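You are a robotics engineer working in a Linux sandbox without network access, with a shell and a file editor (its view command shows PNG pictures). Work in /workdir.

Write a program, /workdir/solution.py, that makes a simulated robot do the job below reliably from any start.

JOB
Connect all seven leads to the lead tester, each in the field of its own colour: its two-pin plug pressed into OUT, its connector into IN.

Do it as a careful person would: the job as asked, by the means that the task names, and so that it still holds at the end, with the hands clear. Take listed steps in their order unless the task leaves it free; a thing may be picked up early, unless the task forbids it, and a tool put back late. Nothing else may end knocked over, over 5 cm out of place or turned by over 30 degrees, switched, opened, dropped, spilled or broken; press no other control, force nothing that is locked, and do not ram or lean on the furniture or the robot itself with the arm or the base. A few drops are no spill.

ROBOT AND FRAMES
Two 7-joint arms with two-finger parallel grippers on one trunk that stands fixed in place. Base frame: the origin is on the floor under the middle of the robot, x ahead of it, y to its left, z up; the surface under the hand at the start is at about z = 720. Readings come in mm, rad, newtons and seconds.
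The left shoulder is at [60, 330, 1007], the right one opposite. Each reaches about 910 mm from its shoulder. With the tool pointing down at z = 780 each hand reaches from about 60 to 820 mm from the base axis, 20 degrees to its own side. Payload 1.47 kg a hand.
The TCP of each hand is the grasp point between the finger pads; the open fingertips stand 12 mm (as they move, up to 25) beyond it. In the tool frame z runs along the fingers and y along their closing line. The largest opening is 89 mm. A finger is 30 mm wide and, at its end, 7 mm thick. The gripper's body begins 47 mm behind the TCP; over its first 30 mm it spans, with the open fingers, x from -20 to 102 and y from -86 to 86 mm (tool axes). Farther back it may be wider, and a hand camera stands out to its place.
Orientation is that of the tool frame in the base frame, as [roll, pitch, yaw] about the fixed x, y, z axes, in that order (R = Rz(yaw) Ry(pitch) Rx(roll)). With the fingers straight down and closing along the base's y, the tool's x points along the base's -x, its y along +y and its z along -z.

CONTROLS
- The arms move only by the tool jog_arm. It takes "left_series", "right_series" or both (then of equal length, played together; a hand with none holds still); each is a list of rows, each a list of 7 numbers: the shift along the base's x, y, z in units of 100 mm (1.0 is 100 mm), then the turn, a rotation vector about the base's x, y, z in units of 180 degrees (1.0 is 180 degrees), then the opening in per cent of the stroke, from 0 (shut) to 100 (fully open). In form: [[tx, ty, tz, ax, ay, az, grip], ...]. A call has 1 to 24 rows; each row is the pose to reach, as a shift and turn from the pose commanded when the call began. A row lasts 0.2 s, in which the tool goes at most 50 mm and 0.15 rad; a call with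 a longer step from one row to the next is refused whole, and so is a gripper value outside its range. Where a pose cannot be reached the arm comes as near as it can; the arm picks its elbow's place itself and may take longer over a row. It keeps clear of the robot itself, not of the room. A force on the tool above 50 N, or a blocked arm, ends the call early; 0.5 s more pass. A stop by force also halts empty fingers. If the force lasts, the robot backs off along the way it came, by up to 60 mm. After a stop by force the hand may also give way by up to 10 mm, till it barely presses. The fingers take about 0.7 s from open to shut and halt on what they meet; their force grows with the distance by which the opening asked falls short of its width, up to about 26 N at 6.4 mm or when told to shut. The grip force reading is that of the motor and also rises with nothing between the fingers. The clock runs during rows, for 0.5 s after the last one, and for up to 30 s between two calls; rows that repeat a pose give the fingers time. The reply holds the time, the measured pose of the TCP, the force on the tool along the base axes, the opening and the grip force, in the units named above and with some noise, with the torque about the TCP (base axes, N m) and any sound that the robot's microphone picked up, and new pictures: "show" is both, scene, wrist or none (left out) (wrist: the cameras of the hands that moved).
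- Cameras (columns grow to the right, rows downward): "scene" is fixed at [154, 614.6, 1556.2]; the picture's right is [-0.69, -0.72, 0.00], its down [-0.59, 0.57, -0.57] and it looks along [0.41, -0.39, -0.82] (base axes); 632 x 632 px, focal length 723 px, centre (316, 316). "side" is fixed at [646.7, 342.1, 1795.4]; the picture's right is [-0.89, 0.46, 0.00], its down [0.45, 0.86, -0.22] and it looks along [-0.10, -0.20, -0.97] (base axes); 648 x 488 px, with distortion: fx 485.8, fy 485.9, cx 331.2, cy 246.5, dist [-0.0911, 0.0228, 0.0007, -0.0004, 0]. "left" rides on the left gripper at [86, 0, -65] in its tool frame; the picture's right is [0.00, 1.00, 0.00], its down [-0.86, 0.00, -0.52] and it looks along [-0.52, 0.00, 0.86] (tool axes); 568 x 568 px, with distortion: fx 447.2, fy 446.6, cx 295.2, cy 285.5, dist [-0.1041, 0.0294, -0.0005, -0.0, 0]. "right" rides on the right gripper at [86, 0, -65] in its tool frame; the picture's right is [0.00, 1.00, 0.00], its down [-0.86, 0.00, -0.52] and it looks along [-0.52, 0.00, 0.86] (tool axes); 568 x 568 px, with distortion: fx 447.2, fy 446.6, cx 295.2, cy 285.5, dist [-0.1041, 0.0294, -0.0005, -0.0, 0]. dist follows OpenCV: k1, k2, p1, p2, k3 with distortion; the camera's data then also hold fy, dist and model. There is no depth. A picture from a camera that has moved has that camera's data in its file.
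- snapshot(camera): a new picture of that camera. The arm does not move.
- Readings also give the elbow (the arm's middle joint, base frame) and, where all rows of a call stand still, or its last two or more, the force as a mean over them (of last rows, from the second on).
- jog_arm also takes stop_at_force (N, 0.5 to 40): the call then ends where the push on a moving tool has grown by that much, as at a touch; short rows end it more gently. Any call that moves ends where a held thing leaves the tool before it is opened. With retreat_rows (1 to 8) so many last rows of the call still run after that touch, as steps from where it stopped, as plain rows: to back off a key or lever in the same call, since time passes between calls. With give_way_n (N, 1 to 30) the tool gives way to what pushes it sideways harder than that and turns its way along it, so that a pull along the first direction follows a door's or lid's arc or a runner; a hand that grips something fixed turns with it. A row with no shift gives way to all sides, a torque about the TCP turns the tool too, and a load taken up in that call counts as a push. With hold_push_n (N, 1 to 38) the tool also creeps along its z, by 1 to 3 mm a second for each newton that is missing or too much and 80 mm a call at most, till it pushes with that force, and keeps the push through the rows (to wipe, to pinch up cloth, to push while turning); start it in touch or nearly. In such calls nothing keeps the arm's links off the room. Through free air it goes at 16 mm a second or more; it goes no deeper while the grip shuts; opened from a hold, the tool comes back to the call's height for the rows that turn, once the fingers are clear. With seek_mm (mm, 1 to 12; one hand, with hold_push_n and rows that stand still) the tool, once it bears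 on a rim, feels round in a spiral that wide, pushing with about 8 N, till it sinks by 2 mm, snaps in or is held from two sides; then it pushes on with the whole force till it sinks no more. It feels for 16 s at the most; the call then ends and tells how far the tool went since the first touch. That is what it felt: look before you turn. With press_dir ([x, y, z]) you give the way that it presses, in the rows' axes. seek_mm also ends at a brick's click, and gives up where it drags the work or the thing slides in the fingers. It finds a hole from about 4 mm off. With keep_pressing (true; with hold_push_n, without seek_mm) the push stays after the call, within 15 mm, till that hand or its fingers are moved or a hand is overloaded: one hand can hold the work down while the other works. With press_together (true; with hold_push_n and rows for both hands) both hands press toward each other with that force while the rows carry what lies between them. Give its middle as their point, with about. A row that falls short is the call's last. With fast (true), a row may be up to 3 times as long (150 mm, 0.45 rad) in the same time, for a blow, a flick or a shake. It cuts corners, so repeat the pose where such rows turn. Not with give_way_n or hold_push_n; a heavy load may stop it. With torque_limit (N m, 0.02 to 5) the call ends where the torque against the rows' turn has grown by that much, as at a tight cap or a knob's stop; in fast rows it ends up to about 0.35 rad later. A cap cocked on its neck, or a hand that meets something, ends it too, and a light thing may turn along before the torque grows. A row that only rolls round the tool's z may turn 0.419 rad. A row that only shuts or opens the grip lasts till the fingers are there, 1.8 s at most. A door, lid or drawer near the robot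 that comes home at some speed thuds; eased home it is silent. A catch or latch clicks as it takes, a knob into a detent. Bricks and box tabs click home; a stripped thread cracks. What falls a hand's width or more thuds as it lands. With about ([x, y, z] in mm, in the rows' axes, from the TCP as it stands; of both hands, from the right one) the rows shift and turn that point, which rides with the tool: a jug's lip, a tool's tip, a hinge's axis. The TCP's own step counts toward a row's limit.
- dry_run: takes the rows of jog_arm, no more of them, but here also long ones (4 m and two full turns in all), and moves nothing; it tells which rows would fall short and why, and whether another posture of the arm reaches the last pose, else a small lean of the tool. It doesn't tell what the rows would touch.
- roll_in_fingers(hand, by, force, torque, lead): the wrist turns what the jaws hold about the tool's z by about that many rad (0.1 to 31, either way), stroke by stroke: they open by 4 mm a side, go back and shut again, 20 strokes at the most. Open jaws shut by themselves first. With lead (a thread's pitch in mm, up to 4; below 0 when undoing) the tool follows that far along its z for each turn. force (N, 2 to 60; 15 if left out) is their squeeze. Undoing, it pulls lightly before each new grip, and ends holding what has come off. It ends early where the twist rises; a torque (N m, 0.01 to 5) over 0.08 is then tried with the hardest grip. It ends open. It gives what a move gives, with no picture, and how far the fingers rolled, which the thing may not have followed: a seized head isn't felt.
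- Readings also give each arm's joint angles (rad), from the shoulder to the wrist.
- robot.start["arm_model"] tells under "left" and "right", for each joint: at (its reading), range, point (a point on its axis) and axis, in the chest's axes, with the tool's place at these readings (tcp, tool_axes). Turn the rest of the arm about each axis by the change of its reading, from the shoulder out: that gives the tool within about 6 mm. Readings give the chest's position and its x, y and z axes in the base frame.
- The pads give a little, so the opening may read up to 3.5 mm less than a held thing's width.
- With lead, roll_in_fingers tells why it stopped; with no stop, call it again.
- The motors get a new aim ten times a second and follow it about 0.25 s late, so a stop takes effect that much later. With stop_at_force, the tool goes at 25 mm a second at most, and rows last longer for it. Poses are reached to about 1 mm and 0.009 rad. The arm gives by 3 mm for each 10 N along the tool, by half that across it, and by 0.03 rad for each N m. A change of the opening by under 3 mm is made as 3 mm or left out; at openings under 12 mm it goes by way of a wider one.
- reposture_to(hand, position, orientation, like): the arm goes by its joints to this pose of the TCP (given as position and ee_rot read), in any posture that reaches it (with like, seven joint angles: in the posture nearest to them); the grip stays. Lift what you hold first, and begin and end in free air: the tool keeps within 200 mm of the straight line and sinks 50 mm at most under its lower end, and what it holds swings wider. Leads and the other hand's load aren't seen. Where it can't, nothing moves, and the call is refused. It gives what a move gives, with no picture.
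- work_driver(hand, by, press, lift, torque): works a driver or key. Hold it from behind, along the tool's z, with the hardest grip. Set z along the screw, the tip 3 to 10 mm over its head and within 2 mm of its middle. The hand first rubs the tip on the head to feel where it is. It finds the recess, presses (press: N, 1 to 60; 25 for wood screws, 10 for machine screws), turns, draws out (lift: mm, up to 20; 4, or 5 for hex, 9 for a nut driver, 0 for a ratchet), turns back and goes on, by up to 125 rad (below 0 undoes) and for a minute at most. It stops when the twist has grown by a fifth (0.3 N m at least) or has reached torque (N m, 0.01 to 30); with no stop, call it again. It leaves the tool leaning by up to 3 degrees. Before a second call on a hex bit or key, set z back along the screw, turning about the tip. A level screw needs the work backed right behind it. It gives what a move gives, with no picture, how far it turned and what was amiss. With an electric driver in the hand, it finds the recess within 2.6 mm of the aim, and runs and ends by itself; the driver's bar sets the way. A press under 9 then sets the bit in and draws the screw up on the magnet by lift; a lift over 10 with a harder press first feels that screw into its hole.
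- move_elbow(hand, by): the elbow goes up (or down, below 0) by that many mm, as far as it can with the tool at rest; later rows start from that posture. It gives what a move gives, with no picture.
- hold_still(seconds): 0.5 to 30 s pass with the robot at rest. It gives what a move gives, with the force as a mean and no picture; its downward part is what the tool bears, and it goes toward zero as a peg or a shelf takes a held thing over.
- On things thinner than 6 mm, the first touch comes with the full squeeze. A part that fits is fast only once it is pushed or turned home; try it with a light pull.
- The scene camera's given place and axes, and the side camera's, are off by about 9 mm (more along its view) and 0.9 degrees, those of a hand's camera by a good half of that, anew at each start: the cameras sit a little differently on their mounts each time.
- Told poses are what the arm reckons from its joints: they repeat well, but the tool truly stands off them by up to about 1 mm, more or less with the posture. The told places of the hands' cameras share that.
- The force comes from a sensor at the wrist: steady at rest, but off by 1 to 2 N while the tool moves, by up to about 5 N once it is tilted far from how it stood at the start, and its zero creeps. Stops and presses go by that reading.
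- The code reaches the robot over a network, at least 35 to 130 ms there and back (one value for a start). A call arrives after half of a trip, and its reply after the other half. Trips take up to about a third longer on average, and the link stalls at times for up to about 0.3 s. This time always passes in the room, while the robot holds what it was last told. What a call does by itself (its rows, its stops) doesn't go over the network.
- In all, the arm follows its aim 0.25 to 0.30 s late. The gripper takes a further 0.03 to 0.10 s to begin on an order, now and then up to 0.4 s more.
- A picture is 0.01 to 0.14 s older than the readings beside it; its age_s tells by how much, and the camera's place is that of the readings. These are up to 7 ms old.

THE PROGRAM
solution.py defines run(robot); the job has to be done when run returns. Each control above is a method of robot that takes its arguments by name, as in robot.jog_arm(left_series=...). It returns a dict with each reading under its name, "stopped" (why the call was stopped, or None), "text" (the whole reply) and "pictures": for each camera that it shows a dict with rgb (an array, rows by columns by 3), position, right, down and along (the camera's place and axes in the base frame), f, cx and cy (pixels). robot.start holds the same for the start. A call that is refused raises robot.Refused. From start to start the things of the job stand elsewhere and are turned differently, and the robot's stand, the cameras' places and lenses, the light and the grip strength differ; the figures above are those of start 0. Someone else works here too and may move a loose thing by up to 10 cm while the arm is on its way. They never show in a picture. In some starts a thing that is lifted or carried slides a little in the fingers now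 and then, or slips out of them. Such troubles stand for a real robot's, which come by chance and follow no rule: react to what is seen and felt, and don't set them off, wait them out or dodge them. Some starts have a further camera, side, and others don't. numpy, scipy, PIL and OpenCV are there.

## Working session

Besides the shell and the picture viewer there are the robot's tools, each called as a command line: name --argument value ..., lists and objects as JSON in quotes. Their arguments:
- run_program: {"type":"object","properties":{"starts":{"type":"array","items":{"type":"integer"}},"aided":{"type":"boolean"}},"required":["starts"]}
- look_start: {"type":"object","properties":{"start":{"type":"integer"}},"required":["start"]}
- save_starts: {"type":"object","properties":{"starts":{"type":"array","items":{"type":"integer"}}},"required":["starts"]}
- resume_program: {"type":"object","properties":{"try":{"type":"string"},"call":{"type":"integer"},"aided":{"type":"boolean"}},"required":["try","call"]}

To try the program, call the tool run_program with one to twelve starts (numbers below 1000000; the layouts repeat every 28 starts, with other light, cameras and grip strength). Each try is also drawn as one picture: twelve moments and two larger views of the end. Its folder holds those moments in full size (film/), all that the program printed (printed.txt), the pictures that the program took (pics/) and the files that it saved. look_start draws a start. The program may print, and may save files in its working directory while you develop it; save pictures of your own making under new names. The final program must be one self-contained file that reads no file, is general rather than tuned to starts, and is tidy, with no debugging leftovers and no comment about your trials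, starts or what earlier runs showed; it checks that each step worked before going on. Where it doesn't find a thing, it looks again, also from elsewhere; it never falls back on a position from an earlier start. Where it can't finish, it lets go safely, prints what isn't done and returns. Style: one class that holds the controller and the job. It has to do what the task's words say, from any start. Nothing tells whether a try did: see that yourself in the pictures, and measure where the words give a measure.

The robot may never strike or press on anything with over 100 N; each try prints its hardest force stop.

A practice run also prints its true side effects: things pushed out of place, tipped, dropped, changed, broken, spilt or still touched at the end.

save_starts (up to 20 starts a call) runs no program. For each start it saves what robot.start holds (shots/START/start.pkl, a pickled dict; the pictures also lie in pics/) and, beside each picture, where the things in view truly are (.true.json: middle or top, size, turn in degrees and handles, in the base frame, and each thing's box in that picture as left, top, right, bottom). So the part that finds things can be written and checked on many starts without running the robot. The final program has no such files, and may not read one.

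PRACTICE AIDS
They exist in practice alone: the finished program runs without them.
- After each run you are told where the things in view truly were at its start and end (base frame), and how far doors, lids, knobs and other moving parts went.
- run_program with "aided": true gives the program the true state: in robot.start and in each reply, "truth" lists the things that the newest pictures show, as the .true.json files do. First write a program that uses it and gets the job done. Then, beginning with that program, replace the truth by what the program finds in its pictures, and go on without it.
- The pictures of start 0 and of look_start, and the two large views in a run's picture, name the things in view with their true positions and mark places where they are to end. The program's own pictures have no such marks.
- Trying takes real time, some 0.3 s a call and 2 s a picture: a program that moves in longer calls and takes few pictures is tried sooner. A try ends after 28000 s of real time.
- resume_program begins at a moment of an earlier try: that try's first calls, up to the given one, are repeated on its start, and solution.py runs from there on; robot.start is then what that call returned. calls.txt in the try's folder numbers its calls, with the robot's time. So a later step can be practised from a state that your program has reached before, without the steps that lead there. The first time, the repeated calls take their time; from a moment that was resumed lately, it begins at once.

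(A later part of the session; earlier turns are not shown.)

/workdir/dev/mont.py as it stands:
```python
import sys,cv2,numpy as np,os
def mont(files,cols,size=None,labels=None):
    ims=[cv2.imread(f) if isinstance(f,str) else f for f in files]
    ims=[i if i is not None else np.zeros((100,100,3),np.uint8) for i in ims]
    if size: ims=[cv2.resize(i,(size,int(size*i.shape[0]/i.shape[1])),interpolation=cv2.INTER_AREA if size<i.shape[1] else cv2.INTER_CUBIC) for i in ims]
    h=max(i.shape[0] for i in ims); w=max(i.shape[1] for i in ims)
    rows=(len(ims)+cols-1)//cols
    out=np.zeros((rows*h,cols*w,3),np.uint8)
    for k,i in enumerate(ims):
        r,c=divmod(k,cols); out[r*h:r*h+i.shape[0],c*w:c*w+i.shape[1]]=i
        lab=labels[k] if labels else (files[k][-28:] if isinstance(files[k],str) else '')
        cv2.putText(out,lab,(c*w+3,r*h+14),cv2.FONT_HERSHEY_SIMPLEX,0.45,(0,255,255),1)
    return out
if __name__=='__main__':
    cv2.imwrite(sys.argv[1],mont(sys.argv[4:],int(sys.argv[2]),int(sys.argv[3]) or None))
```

```bash
cd /workdir; cat src/g_grips.py src/d_parts.py; cat dev/sum.py dev/sg.py
```

```text
# ---------------------------------------------------------------- grips and routes
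# A grip is the tool's pose in the part's frame. The fingers slant in from the cord's end of a part, so that the hand
# clears the table where the part lies and the tester where it stands upright.

FINGER_FRONT = {'plug': 7.0, 'connector': 8.5}
CORD_WIDTH = 3.0
SEATED = {'plug': 10.0, 'connector': 12.0}
HANGING = TABLE + 440
# Where the connector may wait while the plug goes in: beyond and beside OUT (mm). The first place is for the field at
# the right end alone, whose slack would otherwise fall on the leads that lie there.
WAITING_PLACES = ((90, 230), (-30, 230), (-90, 230), (-140, 200), (-190, 160), (-220, 100))
# Tries at a socket: the push (N), how widely to feel for it and along which places to push cords off it first (mm),
# and whether to take a half seated end anew.
TRIES = ((30, 4, (), False), (36, 5, ((0, 72), (0, -13), (0, 0), (16, 0), (-16, 0), (0, 0), (0, 18)), True),
         (36, 7, ((-30, 72), (-30, 0), (36, 0), (0, 0), (0, 20), (0, -13)), False),
         (36, 11, ((16, 72), (16, -13), (-16, -13), (-16, 20)), True))
# Ways to look at a hanging end, from the side and from the front: how far ahead and inward for each step down.
HANGING_VIEWS = (((1.0, 1.3), (1.2, 1.8), (0.7, 0.9), (1.5, 1.3)), ((0.9, 0), (1.2, 0), (1.7, 0), (1.2, 0.4), (2.4, 0)))
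AIR_SLANTS = {'plug': (48, 55, 62, 72, 82), 'connector': (45, 36, 55, 30, 24, 64, 73, 82)}
# The heading at which a hand has its camera toward the robot and a little toward the other hand.
INWARD = {'left': -2.85, 'right': 2.85}
# Kinds of grip, the best first. In degrees: the slant, the hand's place round the part (0: over its broad face),
# and the hand's turn about its own axis (0: the camera is on the tip's side).
SEATING_GRIPS = {'plug': [(60, 0, 0), (52, 0, 0), (47, 0, 0)],
                 'connector': [(45, 0, 0), (55, 0, 0), (36, 0, 0), (65, 0, 0), (28, 0, 0)]}
# A connector that lies on its edge is seated from the left, where the fields are still empty.
EDGEWISE_GRIPS = [(28, 90, 180), (20, 90, 180), (12, 90, 180)]
LIFTING_GRIPS = [(slant, round_part, spin) for round_part in (0, 90) for slant, spin in
                 ((0, 0), (0, 180), (20, 0), (-20, 180), (40, 0), (20, 180), (-20, 0), (58, 0), (40, 180))]
# An end is taken for seating it (flat or edgewise), or just for lifting it: by its body, across its corners or by its cord.
# For each manner: by how much the fingers may be rolled and skewed against it (degrees), and how deep they have to bite (mm).
MANNERS = {'seating': ((0, 12, -12, 22, -22), (0,), 9), 'edgewise': ((0, 12, -12, 25, -25, 40, -40), (0,), 11),
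           'body': ((0, 8, -8, 15, -15), (0, 15, -15), 4), 'corners': ((0, 8, -8), (30, -30), 6), 'cord': ((0,), (0,), 11)}


def is_backward(grip):
    """Is the camera on the cord's side?"""
    return bool(grip[0, 0] < 0)


def bearing(tool):
    """The heading in which the fingers point."""
    return np.arctan2(tool[1, 2], tool[0, 2])


def mate_of(end):
    return end[0], 'connector' if end[1] == 'plug' else 'plug'


def slanted_grip(slant, front, depth, gap):
    """Fingers at a slant to the part; they end at x = front, and their lowest corners lie at z = depth."""
    x, z = X * np.cos(slant) + Z * np.sin(slant), X * np.sin(slant) - Z * np.cos(slant)
    end = X * (front - 15 * x[0]) + Z * (depth + 15 * abs(x[2]))
    return pose(end - tip_length(gap) * z, np.c_[x, np.cross(z, x), z])


def rolled(part, degrees):
    return part @ pose(axes=turn(X * np.radians(degrees)))


def spun(frame, degrees):
    return frame @ pose(axes=turn(Z * np.radians(degrees)))


def upright(tester, colour, kind, height):
    """The pose of a part that stands over its socket at a height, its upper face toward the robot."""
    return tester @ pose(socket_place(colour, kind) + Z * height, np.c_[-Z, -Y, -X])


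def part_block(kind, part):
    return block(part, -30, TIP[kind], -WIDTH[kind] / 2, WIDTH[kind] / 2, -LYING[kind], LYING[kind])


def overhang(axes, hold):
    """How far the fingers, or the end that they hold, reach below the TCP."""
    part = np.vstack(part_blocks(hold['end'][1], pose(axes=axes) @ inverse(hold['grip'])))
    return -min(lowest(hand_at(pose(axes=axes), hold['width'])), part[:, 2].min())


def room_for_fingers(pick, gaps, obstacles):
    return min(clearance(hand_at(pick, gap), obstacles) for gap in gaps)


def way_in(pick, reach):
    """The pose from which the open fingers come down round a part."""
    return shifted(pick, unit(Z - pick[:3, 1] * pick[2, 1]) * reach)


def both_ways(first, last):
    """The short and the long turn from one heading to another."""
    change = (last - first + np.pi) % (2 * np.pi) - np.pi
    return change, change - np.copysign(2 * np.pi, change)


def turning_route(places, first, change):
    """Poses through places, with the fingers down and the camera's heading changing evenly."""
    places = even_points(np.array(places), 80)
    return [pose(place, facing(first + change * share)) for place, share in zip(places, np.linspace(0, 1, len(places)))]


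def orbit(tool, pivot, angle, way):
    """Poses of a tool that swings round the upright line through a pivot, while this shifts along a way."""
    return [pose(pivot + way * share, turn(Z * angle * share)) @ pose(-pivot) @ tool
            for share in np.linspace(0, 1, int(abs(angle) / 0.5) + 2)[1:]]


# ---------------------------------------------------------------- the ends of a lead
# A part's frame: x toward its tip, y along its width. Each piece of it is a tube of sections
# (x, half width, half thickness) with a squareness, a sideways offset and a material.

PIN = [(9.5, 2, 2), (25.5, 2, 2), (27, 1, 1)]
BARREL = [(11.5, 4, 4), (26, 4, 4)]
CORD = ([(-42, 2.2, 2.2), (-27, 2.2, 2.2)], 2, 0, 'plastic')
PIECES = {
    'plug': [([(-27, 9.6, 7.5), (-23, 8.8, 7.5), (-18.5, 8.9, 7.5), (-11.5, 13.4, 7.5), (9.5, 14, 7.5)], 12, 0, 'plastic'),
             (PIN, 2, -PIN_OFFSET, 'brass'), (PIN, 2, PIN_OFFSET, 'brass'), CORD],
    'connector': [([(-26, 3.3, 3.3), (-15, 4.6, 4.6), (-15, 9, 5.5), (-13, 10.5, 7), (10, 10.5, 7), (11.5, 9, 5.5)],
                   5, 0, 'plastic'), (BARREL, 2, -4, 'plastic'), (BARREL, 2, 4, 'plastic'), CORD]}
TIP = {'plug': 27.0, 'connector': 26.0}
WIDTH = {'plug': 28.0, 'connector': 21.0}
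LYING = {'plug': 7.5, 'connector': 7.0}


def even_points(line, step):
    """A polyline resampled in even steps of at most step."""
    along = np.append(0, np.cumsum(np.linalg.norm(np.diff(line, axis=0), axis=1)))
    at = np.linspace(0, along[-1], max(int(np.ceil(along[-1] / step)), 4) + 1)
    return np.stack([np.interp(at, along, column) for column in np.transpose(line)], 1)


def tube(sections, squareness, offset, step):
    """Middles and outward area vectors of the facets of a closed tube."""
    sections = np.array([(sections[0][0], 0, 0), *sections, (sections[-1][0], 0, 0)], float)
    angle = np.linspace(0, 2 * np.pi, 97)
    ring = np.stack([np.cos(angle), np.sin(angle)], 1)
    size = sections[:, 1:].max(0)
    ring = even_points(size * ring / np.linalg.norm(ring, squareness, axis=1, keepdims=True), step) / size
    profile = np.vstack([even_points(part, step)[k:] for k, part in ((0, sections[:2]), (1, sections[1:-1]),
                                                                     (1, sections[-2:]))])
    mesh = np.concatenate([np.repeat(profile[:, None, :1], len(ring), 1), profile[:, None, 1:] * ring], -1)
    a, b, c, d = mesh[:-1, :-1], mesh[:-1, 1:], mesh[1:, 1:], mesh[1:, :-1]
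    return ((a + b + c + d) / 4 + Y * offset).reshape(-1, 3), np.cross(c - a, d - b).reshape(-1, 3) / 2


def part_skin(kind, step):
    """Facets of a part: middles, area vectors, and whether each is of brass."""
    tubes = [tube(sections, squareness, offset, step) for sections, squareness, offset, _ in PIECES[kind]]
    brass = [np.full(len(points), piece[3] == 'brass') for (points, _), piece in zip(tubes, PIECES[kind])]
    return np.vstack([t[0] for t in tubes]), np.vstack([t[1] for t in tubes]), np.concatenate(brass)


SKINS = {kind: (part_skin(kind, 4.5), part_skin(kind, 2.0)) for kind in PIECES}
BLOCKS = {kind: [tube(*piece[:3], 3.0)[0] for piece in pieces] for kind, pieces in PIECES.items()}


def part_blocks(kind, part):
    """The pieces of a part at a pose, each as a set of points in the base frame."""
    return [apply(part, points) for points in BLOCKS[kind]]
import sys,glob,re,os
for d in sorted(glob.glob(f'/workdir/runs/{sys.argv[1]}_start*'),key=lambda d:int(d.split('start')[1])):
    if not os.path.exists(d+'/log.txt'): print(d,'no log'); continue
    L=open(d+'/log.txt').read().split('\n'); out=[]; n=0; last=''; cur=''
    for l in L:
        m=re.match(r'\s+#(\d+) ',l)
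        if m: n=int(m[1])
        m=re.search(r't=(\d+) real=\S+/(\d+)',l)
        if m: last=f'sim {m[1]} real {m[2]}'
        if l.startswith('>advance') and cur!=l: cur=l; out.append(f' | {l.split()[1]}@{n}')
        if l.startswith('>aim'): m=re.search(r'plan\((\w)\w+ (\w)\w+(~?)',l); out.append(' '+m[1].upper()+m[2]+m[3]+('t' if re.search('w=1[45]',l) else 'k' if 'w=3.0' in l else ''))
        if l.startswith('>catch'): out.append(' ^')
        if l.startswith('>present'): out.append('p')
        if l.startswith('>locate'): out.append(' loc')
        if l.startswith('>put_down'): out.append(' down'+l.split()[1][0].upper())
        if l.startswith('>pull_out'): out.append(' PULL')
        if l.startswith('>plough'): out.append(' plough')
        if l.startswith('>shift_grip'): out.append(' shift')
        if l.startswith('>let_go') and len(out) and out[-1].endswith(']'): out.append(' AFRESH')
        if l.startswith('PRINT') and 'setback:' in l: out.append(f' [{n}:'+l.split('setback: ')[1].replace('stopped in row','row')[:60]+']')
        if 'first touch' in l and 'heard: snap' not in l: out.append(f' <nosnap {n}>')
        if 'heard: snap' in l: out.append('+')
        elif 'heard:' in l: out.append(f" <{n} {l.split('heard: ')[1][:12]}>")
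        if l.startswith('TESTER MOVED'): out.append(f' TESTER@{n}')
        if l.startswith('>inspect'): out.append(' INSPECT')
        if l.startswith('Traceback'): out.append(' CRASH')
        if l.startswith('END'): out.append(' '+l)
    s=''.join(out); s=re.sub(r'( \[\d+:the hands cannot get at it\]){2,}',r'\1*',s)
    print(os.path.basename(d),last,n,'calls',s[:int(os.environ.get('W',1500))],'\n')
# sg.py TRY START from to  -- compact log segment
import sys,re,os
t,s,a,b=sys.argv[1],sys.argv[2],int(sys.argv[3]),int(sys.argv[4]); n=0; gap={}; out=[]; lastlook=''
def r0(txt): return re.sub(r'(-?\d+\.\d*)',lambda m:str(round(float(m[1]))),txt)
for l in open(f'/workdir/runs/{t}_start{s}/log.txt'):
    m=re.match(r'\s+#(\d+) ',l)
    if m: n=int(m[1])
    if not a<=n<=b: continue
    l=re.sub(r" hardest press of base, trunk or arm so far: \d+ N","",l.strip()); l=re.sub(r' stops so far: \d+, the hardest at \d+ N','',l)
    if re.match(r'STATE|<(aim|advance|grip|see_hanging <)|>(grip|advance|see_hanging)|PRINT',l) or ' hold t=' in l: continue
    m=re.match(r'#(\d+) (\w+) (\w) n=(\d+) t=\S+ real=\S+ p=\[(.*?)\] F=\[(.*?)\] gap=(\S+) q=\[(.*?)\](.*)',l)
    if m:
        F=[float(x) for x in m[6].split(',')]; g=float(m[7]); h=m[3]
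        x=f"{m[1]}{'' if m[2]=='jog' else m[2]}{h}({(m[5] if os.environ.get('P') else r0(m[5])).replace(' ','')})"
        if max(map(abs,F))>2.5: x+=f"F{r0(m[6]).replace(' ','')}"
        if abs(g-gap.get(h,0))>0.45 and g<85: x+=f'g{g}'
        gap[h]=g
        if os.environ.get('Q'): x+='q'+re.sub(r'(-?\d+\.\d*)',lambda m:'%.2f'%float(m[1]),m[8]).replace(' ','')
        e=m[9].strip(); e=re.sub(r'; the commanded pose.*','',e).replace('the force on the tool changed by as much as was asked','touch').replace('stopped in row','row')
        out.append(' '+x+(' «'+e[:int(os.environ.get('E',130))]+'»' if e else ''))
    elif ' look ' in l:
        w=l.split(); tr=r0(' '.join(w[3:])).replace(', ',',').replace(' yaw ',' y').replace(' tilt ',' t').replace('plug:','P').replace('connector:','C')
        out.append(f' {w[0][1:]}LOOK{w[2][0]}'+('' if tr==lastlook else ' '+tr+';')); lastlook=tr
    else:
        l=re.sub(r'\s+',' ',l).replace('[ ','[').replace(' ]',']')
        if l.startswith('fits'): l=re.sub(r',fit\(.*','',l); l=re.sub(r"fits \d \('\w+', '(\w)\w+'\)",r'fit\1',l).replace('(fit(','(')
        out.append('\n'+l[:int(os.environ.get('W',170))])
print(''.join(out))
```

```bash
cd /workdir; grep -v "^ *[0-9]* *jog\|^ *[0-9]* *repost" runs/037_start21/log.txt | cut -c1-200 | tail -120
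```

```text
    #272 jog l n=6 t=650 real=0.7/527 p=[365.8, 186.0, 1007.1] F=[0.3, -0.3, -0.9] gap=88.9 q=[0.099, -0.979, 0.494, 2.822, 0.15, 0.714, 0.368]
    #273 look left plug:[685.0, 232.0, 785.0] yaw 76.0 tilt 0 connector:[543.0, 299.0, 735.0] yaw -82.0 tilt 110
    #274 jog l n=5 t=652 real=0.6/528 p=[416.4, 377.9, 1011.6] F=[0.2, -0.9, -0.7] gap=88.9 q=[0.024, -0.812, -0.264, 2.761, 0.108, 0.672, -0.293]
    #275 look left plug:[685.0, 232.0, 785.0] yaw 76.0 tilt 0 connector:[543.0, 299.0, 735.0] yaw -82.0 tilt 110
      fits 2 () cfit(like=0.72 score=1388 [546.3 298.  734.5] x=[-91 -24  34] z=[ 42 -55  73]) cfit(like=0.57 score=1276 [544.3 297.9 738.4] x=[ 82  22 -53] z=[ 26 -96   1])
>look_closely black [546.3 298.  734.5]
    #276 jog l n=7 t=656 real=0.8/531 p=[444.8, 270.8, 899.9] F=[-0.1, -0.7, -0.3] gap=88.9 q=[-0.222, -0.466, 0.408, 2.936, -0.335, 0.042, -0.234]
    #277 look left plug:[685.0, 232.0, 785.0] yaw 76.0 tilt 0 connector:[543.0, 299.0, 735.0] yaw -82.0 tilt 110
    #278 jog l n=11 t=659 real=0.7/533 p=[474.2, 357.9, 905.8] F=[0.3, -1.0, -0.8] gap=88.9 q=[0.269, -0.333, -0.41, 2.705, 0.586, 0.363, -0.12]
    #279 look left plug:[685.0, 232.0, 785.0] yaw 76.0 tilt 0 connector:[543.0, 299.0, 735.0] yaw -82.0 tilt 110
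      fits 2 () cfit(like=0.79 score=1356 [545.5 298.3 733.8] x=[-91 -25  32] z=[-29  95  -9]) cfit(like=0.78 score=1401 [545.9 298.4 733.7] x=[-91 -25  32] z=[ 40 -39  83])
>plan_seating (black,connector)
<plan_seating plan(left connector pick [560.6 304.7 752.4] x=[ 83  20 -51] z=[-47 -22 -85] grip [ -9.4 -23.    0. ] x=[-98  21   0] z=[21 98  0] w=14.0 cost=5.6) [0.1s]
>aim plan(left connector pick [560.6 304.7 752.4] x=[ 83  20 -51] z=[-47 -22 -85] grip [ -9.4 -23.    0. ] x=[-98  21   0] z=[21 98  0] w=14.0 cost=5.6)
    #280 jog l n=15 t=665 real=1.7/536 p=[558.1, 311.4, 822.2] F=[-0.3, -0.3, -0.3] gap=88.9 q=[0.094, 0.686, -0.202, 1.499, 0.309, 1.501, 0.065]
    #281 look left plug:[685.0, 232.0, 785.0] yaw 76.0 tilt 0 connector:[543.0, 298.0, 735.0] yaw -80.0 tilt 108
<aim SETBACK it does not lie as it seemed to
<advance SETBACK it does not lie as it seemed to
PRINT black setback: it does not lie as it seemed to
>advance black
STATE 281
>plan_seating (black,connector)
>locate black
    #282 jog l n=15 t=670 real=1.8/540 p=[410.0, 204.0, 1007.6] F=[0.2, -0.7, -0.4] gap=88.9 q=[0.267, -0.71, 0.227, 2.712, -0.365, 0.691, 0.946]
    #283 look left plug:[685.0, 232.0, 785.0] yaw 76.0 tilt 0 connector:[543.0, 298.0, 735.0] yaw -80.0 tilt 108
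    #284 jog l n=5 t=672 real=0.4/541 p=[458.8, 395.5, 1014.0] F=[0.2, -0.9, -0.4] gap=88.9 q=[0.271, -0.67, -0.461, 2.641, -0.29, 0.607, 0.333]
    #285 look left plug:[685.0, 232.0, 785.0] yaw 76.0 tilt 0 connector:[543.0, 298.0, 735.0] yaw -80.0 tilt 108
      fits 2 () cfit(like=0.74 score=1452 [546.  297.5 734.1] x=[-90 -28  33] z=[ 43 -52  74]) cfit(like=0.56 score=1289 [544.9 297.8 738.4] x=[ 82  23 -53] z=[ 33 -94  11])
>look_closely black [546.  297.5 734.1]
    #286 jog l n=6 t=675 real=0.8/544 p=[436.0, 254.3, 890.5] F=[0.1, -1.0, -0.3] gap=88.9 q=[-0.309, -0.466, 0.499, 2.868, -1.182, 0.105, 0.951]
    #287 look left plug:[685.0, 232.0, 785.0] yaw 76.0 tilt 0 connector:[543.0, 298.0, 735.0] yaw -80.0 tilt 108
    #288 jog l n=11 t=679 real=0.7/546 p=[483.3, 345.2, 912.8] F=[0.4, -0.7, -0.4] gap=88.9 q=[0.375, -0.323, -0.476, 2.655, 0.187, 0.403, 0.565]
    #289 look left plug:[685.0, 232.0, 785.0] yaw 76.0 tilt 0 connector:[543.0, 298.0, 735.0] yaw -80.0 tilt 108
      fits 2 () cfit(like=0.78 score=1416 [545.4 297.7 733.5] x=[-91 -28  31] z=[-41  43 -81]) cfit(like=0.78 score=1423 [545.5 297.7 733.5] x=[-91 -28  31] z=[ 41 -41  82])
>plan_seating (black,connector)
>pull_out (black,plug)
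    #290 jog l n=3 t=681 real=0.5/548 p=[482.7, 345.6, 1032.9] F=[0.6, -0.6, -0.7] gap=88.9 q=[0.29, -0.503, -0.37, 2.436, 0.038, 0.791, 0.738]
    #291 rep l n=0 t=686 real=1.1/549 p=[591.3, 253.8, 1011.9] F=[0.0, -0.4, -0.5] gap=88.9 q=[0.225, 0.206, -0.093, 1.656, 0.023, 1.283, -2.724]
    #292 jog l n=2 t=687 real=0.3/549 p=[591.1, 253.9, 948.4] F=[0.0, -0.2, -0.6] gap=88.9 q=[0.218, 0.237, -0.084, 1.799, 0.021, 1.105, -2.723]
    #293 jog l n=1 t=688 real=0.3/549 p=[591.0, 253.7, 948.5] F=[-0.1, -0.3, -0.3] gap=40.2 q=[0.22, 0.236, -0.084, 1.801, 0.021, 1.105, -2.723]
    #294 jog l n=1 t=689 real=0.3/550 p=[591.0, 253.8, 948.5] F=[0.0, -0.2, -0.3] gap=88.5 q=[0.22, 0.236, -0.084, 1.801, 0.021, 1.105, -2.723]
<pull_out SETBACK the hands cannot get at it
<advance SETBACK the hands cannot get at it
PRINT black setback: the hands cannot get at it
>let_go
>advance black
STATE 294
>plan_seating (black,connector)
>locate black
    #295 jog l n=3 t=690 real=0.3/550 p=[514.2, 232.2, 1032.1] F=[0.1, 0.0, -0.6] gap=88.5 q=[0.225, 0.063, -0.056, 1.759, 0.084, 1.456, -2.702]
    #296 look left plug:[685.0, 232.0, 785.0] yaw 76.0 tilt 0 connector:[543.0, 298.0, 735.0] yaw -80.0 tilt 108
    #297 jog l n=5 t=692 real=0.5/551 p=[549.3, 452.3, 1021.0] F=[-0.2, -1.0, -0.5] gap=88.5 q=[-0.164, 0.307, -0.304, 1.515, 0.426, 1.625, -2.841]
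    #298 look left plug:[685.0, 232.0, 785.0] yaw 76.0 tilt 0 connector:[543.0, 298.0, 735.0] yaw -80.0 tilt 108
      fits 2 () cfit(like=0.77 score=1450 [543.5 298.7 734.2] x=[-90 -28  33] z=[-43  55 -72]) cfit(like=0.75 score=1457 [543.3 298.7 734.4] x=[-90 -28  34] z=[ 44 -51  74])
>look_closely black [543.5 298.7 734.2]
    #299 jog l n=5 t=696 real=0.8/554 p=[520.0, 271.2, 926.1] F=[-0.1, -0.1, -0.5] gap=88.5 q=[0.215, -0.003, -0.051, 2.18, -0.115, 0.927, -2.133]
    #300 look left plug:[685.0, 232.0, 785.0] yaw 76.0 tilt 0 connector:[543.0, 298.0, 735.0] yaw -80.0 tilt 108
    #301 jog l n=8 t=698 real=0.6/556 p=[535.7, 430.5, 878.6] F=[0.0, -1.2, -0.4] gap=88.5 q=[-0.3, 0.468, -0.265, 1.808, 0.805, 1.475, -2.747]
    #302 look left plug:[685.0, 232.0, 785.0] yaw 76.0 tilt 0 connector:[543.0, 298.0, 735.0] yaw -80.0 tilt 108
      fits 2 () cfit(like=0.80 score=1422 [543.9 297.7 734.4] x=[-90 -29  33] z=[ 42 -40  81]) cfit(like=0.80 score=1404 [543.9 297.7 734.5] x=[-90 -29  33] z=[-43  42 -80])
>plan_seating (black,connector)
>pull_out (black,plug)
    #303 jog l n=16 t=703 real=1.0/558 p=[590.3, 253.8, 948.2] F=[0.0, -0.4, -0.3] gap=88.5 q=[0.134, 0.237, 0.009, 1.798, -0.003, 1.11, -2.705]
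    #304 jog l n=1 t=704 real=0.3/558 p=[590.3, 253.9, 948.4] F=[-0.1, -0.5, -0.2] gap=39.5 q=[0.134, 0.237, 0.009, 1.798, -0.003, 1.11, -2.705]
    #305 jog l n=1 t=706 real=0.3/559 p=[590.3, 253.9, 948.4] F=[-0.1, -0.5, -0.3] gap=88.5 q=[0.134, 0.237, 0.009, 1.798, -0.003, 1.11, -2.705]
<pull_out SETBACK the hands cannot get at it
<advance SETBACK the hands cannot get at it
PRINT black setback: the hands cannot get at it
>let_go
>advance black
STATE 305
>plan_seating (black,connector)
>locate black
    #306 jog l n=3 t=707 real=0.3/559 p=[515.0, 231.7, 1031.2] F=[0.0, -0.4, -0.7] gap=88.5 q=[0.133, 0.065, 0.035, 1.759, 0.087, 1.45, -2.7]
    #307 look left plug:[685.0, 232.0, 785.0] yaw 76.0 tilt 0 connector:[543.0, 298.0, 735.0] yaw -80.0 tilt 108
    #308 jog l n=5 t=710 real=0.5/560 p=[549.1, 451.9, 1022.1] F=[0.1, -0.7, -0.6] gap=88.5 q=[-0.18, 0.3, -0.281, 1.518, 0.414, 1.62, -2.829]
    #309 look left plug:[685.0, 232.0, 785.0] yaw 76.0 tilt 0 connector:[543.0, 298.0, 735.0] yaw -80.0 tilt 108
      fits 2 () cfit(like=0.76 score=1451 [543.2 298.5 735.6] x=[-89 -27  36] z=[ 46 -53  72]) cfit(like=0.74 score=1454 [543.2 298.5 735.4] x=[-89 -28  36] z=[ 45 -51  73])
>look_closely black [543.2 298.5 735.6]
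    #310 jog l n=5 t=714 real=0.8/563 p=[519.0, 271.0, 927.3] F=[0.0, -0.5, -0.1] gap=88.5 q=[0.188, -0.009, -0.028, 2.182, -0.101, 0.929, -2.147]
    #311 look left plug:[685.0, 232.0, 785.0] yaw 76.0 tilt 0 connector:[543.0, 298.0, 735.0] yaw -80.0 tilt 108
    #312 jog l n=8 t=717 real=0.6/565 p=[535.3, 430.1, 879.8] F=[0.4, -1.3, -0.4] gap=88.5 q=[-0.312, 0.457, -0.248, 1.813, 0.792, 1.464, -2.744]
    #313 look left plug:[685.0, 232.0, 785.0] yaw 76.0 tilt 0 connector:[543.0, 298.0, 735.0] yaw -80.0 tilt 108
      fits 2 () cfit(like=0.80 score=1417 [543.8 298.1 734.6] x=[-90 -29  33] z=[ 43 -40  81]) cfit(like=0.80 score=1421 [543.7 298.  734.7] x=[-90 -28  33] z=[-43  41 -80])
>plan_seating (black,connector)
>pull_out (black,plug)
    #314 jog l n=16 t=721 real=1.2/567 p=[591.0, 254.8, 948.1] F=[0.0, -0.4, -0.1] gap=88.5 q=[0.119, 0.239, 0.024, 1.796, -0.005, 1.11, -2.698]
    #315 jog l n=1 t=723 real=0.3/568 p=[590.8, 255.1, 948.0] F=[0.0, -0.4, -0.3] gap=39.9 q=[0.119, 0.237, 0.023, 1.798, -0.005, 1.108, -2.698]
    #316 jog l n=1 t=724 real=0.3/568 p=[590.8, 255.1, 948.0] F=[0.0, -0.4, -0.2] gap=88.9 q=[0.119, 0.237, 0.023, 1.798, -0.005, 1.108, -2.698]
<pull_out SETBACK the hands cannot get at it
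<advance SETBACK the hands cannot get at it
PRINT black setback: the hands cannot get at it
>let_go
>advance black
STATE 316
>plan_seating (black,connector)
>locate black
    #317 jog l n=3 t=726 real=0.4/568 p=[514.5, 231.9, 1032.9] F=[-0.1, -0.5, -0.1] gap=88.9 q=[0.117, 0.061, 0.051, 1.759, 0.087, 1.452, -2.702]
    #318 look left plug:[685.0, 232.0, 785.0] yaw 76.0 tilt 0 connector:[543.0, 298.0, 735.0] yaw -80.0 tilt 108
    #319 jog l n=5 t=727 real=0.4/570 p=[549.3, 451.6, 1020.5] F=[0.1, -1.0, -0.7] gap=88.9 q=[-0.185, 0.307, -0.274, 1.513, 0.412, 1.623, -2.827]
    #320 look left plug:[685.0, 232.0, 785.0] yaw 76.0 tilt 0 connector:[543.0, 298.0, 735.0] yaw -80.0 tilt 108
      fits 2 () cfit(like=0.77 score=1465 [543.5 298.6 733.6] x=[-91 -28  31] z=[-42  57 -71]) cfit(like=0.75 score=1471 [543.5 298.6 733.5] x=[-91 -28  32] z=[ 42 -53  74])
>look_closely black [543.5 298.6 733.6]
    #321 jog l n=5 t=732 real=1.0/573 p=[519.6, 271.6, 925.5] F=[0.2, -0.4, -0.5] gap=88.9 q=[0.185, -0.007, -0.024, 2.185, -0.105, 0.918, -2.145]
    #322 look left plug:[685.0, 232.0, 785.0] yaw 76.0 tilt 0 connector:[543.0, 298.0, 735.0] yaw -80.0 tilt 108
    #323 jog l n=8 t=735 real=0.8/574 p=[535.9, 429.9, 877.8] F=[0.1, -1.3, -0.5] gap=88.9 q=[-0.319, 0.464, -0.239, 1.81, 0.794, 1.464, -2.74]
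    #324 look left plug:[685.0, 232.0, 785.0] yaw 76.0 tilt 0 connector:[543.0, 298.0, 735.0] yaw -80.0 tilt 108
      fits 2 () cfit(like=0.79 score=1418 [543.7 297.9 734.5] x=[-90 -28  33] z=[ 42 -40  81]) cfit(like=0.79 score=1412 [543.7 298.  734.5] x=[-90 -28  33] z=[-43  43 -80])
>plan_seating (black,connector)
>pull_out (black,plug)
    #325 jog l n=16 t=740 real=1.3/577 p=[591.0, 254.7, 948.7] F=[0.2, -0.6, -0.5] gap=88.9 q=[0.113, 0.236, 0.031, 1.799, -0.014, 1.107, -2.702]
    #326 jog l n=1 t=742 real=0.3/577 p=[591.0, 254.8, 948.8] F=[0.3, -0.5, -0.4] gap=39.5 q=[0.113, 0.236, 0.031, 1.799, -0.014, 1.107, -2.702]
    #327 jog l n=1 t=743 real=0.3/578 p=[591.0, 254.8, 948.8] F=[0.1, -0.5, -0.3] gap=88.9 q=[0.113, 0.236, 0.031, 1.799, -0.014, 1.107, -2.702]
<pull_out SETBACK the hands cannot get at it
<advance SETBACK the hands cannot get at it
PRINT black setback: the hands cannot get at it
>let_go
>let_go
STATE 328
END [('grey', 'plug'), ('grey', 'connector'), ('green', 'plug'), ('green', 'connector'), ('brown', 'plug'), ('brown', 'connector'), ('blue', 'plug'), ('blue', 'connector'), ('white', 'plug'), ('white'
```

```bash
cd /workdir; W=900 python dev/sum.py 037; cat dev/vm.py; ls runs/037_start21 | head -20; ls runs/037_start21/film
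```

```text
037_start0 sim 580 real 491 302 calls  | green@39 Lp ^+ downR Rc+ | blue@118 Lp ^p+ downR Rc+ | red@207 Lp ^p+ downR Rc+ END [('grey', 'plug'), ('grey', 'connector'), ('brown', 'plug'), ('brown', 'connector'), ('white', 'plug'), ('white', 'connector'), ('black', 'plug'), ('black', 'connector')] 

037_start1 sim 602 real 498 308 calls  | green@39 Lp ^p+ downR Rc+ | blue@120 Lp ^p+ downR Rc+ | red@216 Lp ^p+ downR Rc+ END [('grey', 'plug'), ('grey', 'connector'), ('brown', 'plug'), ('brown', 'connector'), ('white', 'plug'), ('white', 'connector'), ('black', 'plug'), ('black', 'connector')] 

037_start4 sim 636 real 503 310 calls  | green@38 Lp ^p+ downR Rc+ | blue@133 Lp ^p+ downR Rc+ | red@222 Lp ^p+ downR Rc+ END [('grey', 'plug'), ('grey', 'connector'), ('brown', 'plug'), ('brown', 'connector'), ('white', 'plug'), ('white', 'connector'), ('black', 'plug'), ('black', 'connector')] 

037_start8 sim 579 real 475 295 calls  | green@36 Lp ^p+ downR Rc+ | blue@123 Lp ^p+ downR Rc+ | red@210 Lp ^+ downR Rc+ END [('grey', 'plug'), ('grey', 'connector'), ('brown', 'plug'), ('brown', 'connector'), ('white', 'plug'), ('white', 'connector'), ('black', 'plug'), ('black', 'connector')] 

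037_start11 sim 659 real 529 328 calls  | green@40 Lp ^+ downR Rc+ | blue@122 Lp ^p+ downR Rc <nosnap 209> plough+ | red@227 Lp ^p+ downR Rc+ END [('grey', 'plug'), ('grey', 'connector'), ('brown', 'plug'), ('brown', 'connector'), ('white', 'plug'), ('white', 'connector'), ('black', 'plug'), ('black', 'connector')] 

037_start21 sim 743 real 578 327 calls  | red@40 Lp~ Lp ^+ <nosnap 108> plough+ | black@126 Rp~ Lp ^+ downR Lct <nosnap 220> plough <nosnap 234> plough <nosnap 247> plough <nosnap 258> [260:it does not go in] downL loc Lct [281:it does not lie as it seemed to] loc PULL [294:the hands cannot get at it] AFRESH loc PULL [305:the hands cannot get at it] AFRESH loc PULL [316:the hands cannot get at it] AFRESH loc PULL [327:the hands cannot get at it] AFRESH END [('grey', 'plug'), ('grey', 'connector'), ('green', 'plug'), ('green', 'connector'), ('brown', 'plug'), ('brown', 'connector'), ('blue', 'plug'), ('blue', 'connector'), ('white', 'plug'), ('white', 'connector'), ('black', 'connector')] 

037_start49 sim 458 real 367 213 calls  | red@36 Lp~ Lp ^++ | black@111 Rp~ Lp ^+ downR Lct+ END [('grey', 'plug'), ('grey', 'connector'), ('green', 'plug'), ('green', 'connector'), ('brown', 'plug'), ('brown', 'connector'), ('blue', 'plug'), ('blue', 'connector'), ('white', 'plug'), ('white', 'connector')] 

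037_start77 sim 489 real 396 212 calls  | red@37 Lp~ Lp ^++ | black@113 Rp~ Lp ^+ downR Lct [197:it does not lie as it seemed to] Lct+ END [('grey', 'plug'), ('grey', 'connector'), ('green', 'plug'), ('green', 'connector'), ('brown', 'plug'), ('brown', 'connector'), ('blue', 'plug'), ('blue', 'connector'), ('white', 'plug'), ('white', 'connector')] 

037_start105 sim 503 real 399 229 calls  | red@38 Lp~ Lp ^p++ | black@129 Rp~ Lp ^+ downR Lct+ END [('grey', 'plug'), ('grey', 'connector'), ('green', 'plug'), ('green', 'connector'), ('brown', 'plug'), ('brown', 'connector'), ('blue', 'plug'), ('blue', 'connector'), ('white', 'plug'), ('white', 'connector')] 

037_start133 sim 574 real 451 284 calls  | red@38 Lp~ loc Rc ^++ | black@137 Rp~ Lp ^+ downR Lct [224:the fingers have not got it] loc PULL [240:the hands cannot get at it] AFRESH loc PULL [251:the hands cannot get at it] AFRESH loc PULL [262:the hands cannot get at it] AFRESH loc PULL [273:the hands cannot get at it] AFRESH loc PULL [284:the hands cannot get at it] AFRESH END [('grey', 'plug'), ('grey', 'connector'), ('green', 'plug'), ('green', 'connector'), ('brown', 'plug'), ('brown', 'connector'), ('blue', 'plug'), ('blue', 'connector'), ('white', 'plug'), ('white', 'connector'), ('black', 'connector')] 

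037_start314 sim 495 real 409 237 calls  | grey@39 Rc ^++ | brown@100 Lp~ Lp ^++ | black@176 Rc ^++ END [('green', 'plug'), ('green', 'connector'), ('blue', 'plug'), ('blue', 'connector'), ('white', 'plug'), ('white', 'connector'), ('red', 'plug'), ('red', 'connector')] 

037_start329 sim 486 real 390 226 calls  | red@37 Lp~ Lp ^++ | black@116 Rp~ Lp ^ <nosnap 179> plough+ downR Lct+ END [('grey', 'plug'), ('grey', 'connector'), ('green', 'plug'), ('green', 'connector'), ('brown', 'plug'), ('brown', 'connector'), ('blue', 'plug'), ('blue', 'connector'), ('white', 'plug'), ('white', 'connector')] 

import sys; sys.path.insert(0,'/workdir/dev')
import pickle,glob,os,cv2,numpy as np
from mont import mont
cols,size=int(sys.argv[1]),int(sys.argv[2]); fs=[];names=[]
for a in sys.argv[3:]:
    if ':' in a: t,s=a.split(':'); d=f'/workdir/runs/{t}_start{s}'; allf=sorted(glob.glob(d+'/v*.pkl'),key=lambda f:int(os.path.basename(f)[1:].split('_')[0])); num=[int(os.path.basename(f)[1:].split('_')[0]) for f in allf]; continue
    if '-' in a: lo,hi=map(int,a.split('-')); sel=[f for f,n in zip(allf,num) if lo<=n<=hi]
    else: sel=[[f for f,n in zip(allf,num) if n<=int(a)][-1]]
    fs+=sel; names+=[s+':'+os.path.basename(f)[1:-4] for f in sel]
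def im(f):
    a=pickle.load(open(f,'rb'))['rgb']; return (255*(a/255.)**0.8).astype(np.uint8)[...,::-1].copy()
cv2.imwrite('/workdir/view/a.png',mont([im(f) for f in fs],cols,size,names))
calls.txt
film
film.png
log.txt
pics
printed.txt
solution.py
state040.pkl
state058.pkl
state065.pkl
state084.pkl
state104.pkl
state127.pkl
state145.pkl
state154.pkl
state175.pkl
state197.pkl
state208.pkl
state216.pkl
state260.pkl
00_0s.png
01_30s.png
02_57s.png
03_113s.png
04_150s.png
05_196s.png
06_250s.png
07_306s.png
08_379s.png
09_507s.png
10_656s.png
11_743s.png
```

```bash
cd /workdir; python dev/sg.py 037 21 196 272; echo; echo ------; python dev/sg.py 037 133 205 240;  python dev/vm.py 4 420 037:21 204 206 215 218 222 236 277 281 037:133 215 217 220 236
```

```text
 196l(599,315,1012) 197repl(202,418,1121)
>put_down right 198r(494,230,788)g21.3 199r(494,230,762)g20.6 «row 3 (right hand): touch» 200r(494,230,762)g30.1 201r(492,230,818) 202r(493,229,817)
>look_closely black [491.1 227.7 737.4] 203r(450,174,1012) 204repr(202,-417,1121) 205l(455,209,929) 206LOOKl P[685,232,785] y76 t0 C[502,238,732] y-69 t90; 207l(502,352,888) 208LOOKl
fits 2 () cfit(like=0.82 score=1442 [503.1 238.6 730.6] x=[-94 -35 0] z=[-28 75 -60]) cfit(like=0.81 score=1437 [503.2 238.6 730.6] x=[-94 -35 0] z=[-28 75 -60])
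>plan_seating (black,connector)
<plan_seating plan(left connector pick [510.2 246.1 752.2] x=[93 31 -20] z=[-12 -26 -96] grip [-9.4 -22. 0.] x=[-98 21 0] z=[21 98 0] w=14.0 cost=8.8) [0.2s]
>aim plan(left connector pick [510.2 246.1 752.2] x=[93 31 -20] z=[-12 -26 -96] grip [-9.4 -22. 0.] x=[-98 21 0] z=[21 98 0] w=14.0 cost=8.8) 209l(504,266,1026) 210l(506,260,821) 211LOOKl 212l(507,251,776)g27.6 213l(510,246,752) 214l(510,246,752)g14.0 215l(576,280,920) 216l(579,283,921) 217l(636,267,817)
>press_in left
>line_up left 218LOOKl P[685,232,785] y76 t0 C[631,247,806] y-105 t2 inhand l [ 2 -1 0]; 219l(638,267,816) 220l(644,274,812)F-3,2,7 «the left tool went since the first touch: [6.3, 6.2, 0.1]» 221l(644,272,833)
>line_up left 222LOOKl P[685,232,785] y76 t0 C[638,252,822] y-106 t2 inhand l [ 1 -1 0];
>plough left ((0,72),(0,-13),(0,0),(16,0),(-16,0),(0,0),(0,18)) 223l(627,292,818) 224l(627,293,812) «row 6 (left hand): touch» 225l(627,293,814) 226l(643,288,814) 227l(634,255,814) 228l(637,268,814) 229l(653,263,815) 230l(622,271,815) 231l(637,267,815) 232l(641,284,814)F0,-3,2 233l(639,267,819) 234l(634,268,814)F-2,-2,7 «the left tool went since the first touch: [-4.4, 0.2, -1.0]» 235l(634,269,835)
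>line_up left 236LOOKl P[685,232,785] y76 t0 C[630,252,822] y-103 t4 inhand l [ 1 -5 0];
>plough left ((-30,72),(-30,0),(36,0),(0,0),(0,20),(0,-13)) 237l(628,293,820) 238l(628,292,814) «row 5 (left hand): touch» 239l(628,292,816) 240l(613,296,816) 241l(608,276,817) 242l(664,260,816)F-3,0,0 «row 5 (left hand): touch» 243l(638,268,817) 244l(642,286,816) 245l(634,254,816) 246l(638,268,822) 247l(640,266,814)F2,1,8 «the left tool went since the first touch: [3.0, -2.0, 0.1]» 248l(638,264,833)
>line_up left 249LOOKl P[685,232,785] y76 t0 C[633,247,821] y-105 t3 inhand l [-1 -4 0];
>plough left ((16,72),(16,-13),(-16,-13),(-16,20)) 250l(627,293,822) 251l(628,293,814) «row 6 (left hand): touch» 252l(628,292,816) 253l(658,286,816) 254l(649,251,816) 255l(619,259,816) 256l(626,290,815) 257l(637,267,827) 258l(639,276,813)F-4,-4,7 «the left tool went since the first touch: [1.8, 8.9, -0.2]» 259l(640,279,833) 260l(598,278,883)
<press_in SETBACK it does not go in
>put_down left 261l(514,279,867) 262l(506,278,774) 263l(507,278,749) «row 3 (left hand): touch» 264l(506,279,749)g23.1 265l(508,289,803) 266l(468,289,979) 267l(468,289,980)
>look_closely black [504.2 265.6 726.8] 268l(402,240,891) 269LOOKl P[685,232,785] y76 t0 C[543,299,735] y-82 t110; 270l(432,326,899) 271LOOKl
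fits 2 () cfit(like=0.78 score=1344 [546.1 298.3 733.9] x=[-91 -25 33] z=[40 -39 83]) cfit(like=0.78 score=1336 [546.2 298.3 733.9] x=[-91 -25 32] z=[-40 41 -82])
>plan_seating (black,connector)
>locate black 272l(366,186,1007)

------
 205l(599,314,980) 206l(599,314,1013) 207repl(202,418,1121)
>put_down right 208r(492,228,788)g21.3 209r(492,229,766) «row 3 (right hand): touch» 210r(492,229,766)g30.0 211r(492,229,822) 212r(492,229,821)
>look_closely black [489.6 227. 741.3] 213r(455,182,1012) 214repr(203,-417,1121) 215l(453,208,933) 216LOOKl P[685,232,785] y76 t0 C[514,238,733] y-80 t90; 217l(501,353,892) 218LOOKl
fits 2 () cfit(like=0.82 score=1390 [513.9 237.7 731.8] x=[-99 -16 1] z=[-15 90 -42]) cfit(like=0.81 score=1384 [514. 237.8 731.9] x=[-99 -15 2] z=[-15 89 -43])
>plan_seating (black,connector)
<plan_seating plan(left connector pick [523.4 239.2 748.7] x=[96 15 -22] z=[-22 -3 -98] grip [-9.4 -17. 0.] x=[-98 21 0] z=[21 98 0] w=14.0 cost=6.5) [0.2s]
>aim plan(left connector pick [523.4 239.2 748.7] x=[96 15 -22] z=[-22 -3 -98] grip [-9.4 -17. 0.] x=[-98 21 0] z=[21 98 0] w=14.0 cost=6.5) 219l(523,245,1015) 220l(523,238,820) 221LOOKl 222l(522,238,773)g28.5 223l(523,239,749) 224l(523,239,749)g22.8 225l(523,239,749)g31.5 226l(536,239,802) 227l(496,239,980) 228l(496,239,980)
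>plan_seating (black,connector)
>locate black 229l(382,181,1010) 230LOOKl P[685,232,785] y76 t0 C[514,239,733] y-81 t90; 231l(434,378,1009) 232LOOKl
fits 2 () cfit(like=0.77 score=1370 [513.6 239.4 730.9] x=[-99 -14 5] z=[14 -93 34]) cfit(like=0.76 score=1371 [513.7 239.4 730.7] x=[-99 -14 5] z=[-14 93 -35])
>look_closely black [513.6 239.4 730.9] 233l(434,227,910) 234LOOKl 235l(436,322,891) 236LOOKl
fits 2 () cfit(like=0.81 score=1364 [513.7 239. 731.9] x=[-99 -14 2] z=[14 -91 40]) cfit(like=0.80 score=1361 [513.7 239. 731.9] x=[-99 -14 1] z=[-13 91 -39])
>plan_seating (black,connector)
>pull_out (black,plug) 237l(567,262,1016) 238l(589,253,948) 239l(589,253,948)g39.9 240l(589,253,948)
<pull_out SETBACK the hands cannot get at it
>let_go
>plan_seating (black,connector)
>locate black
```

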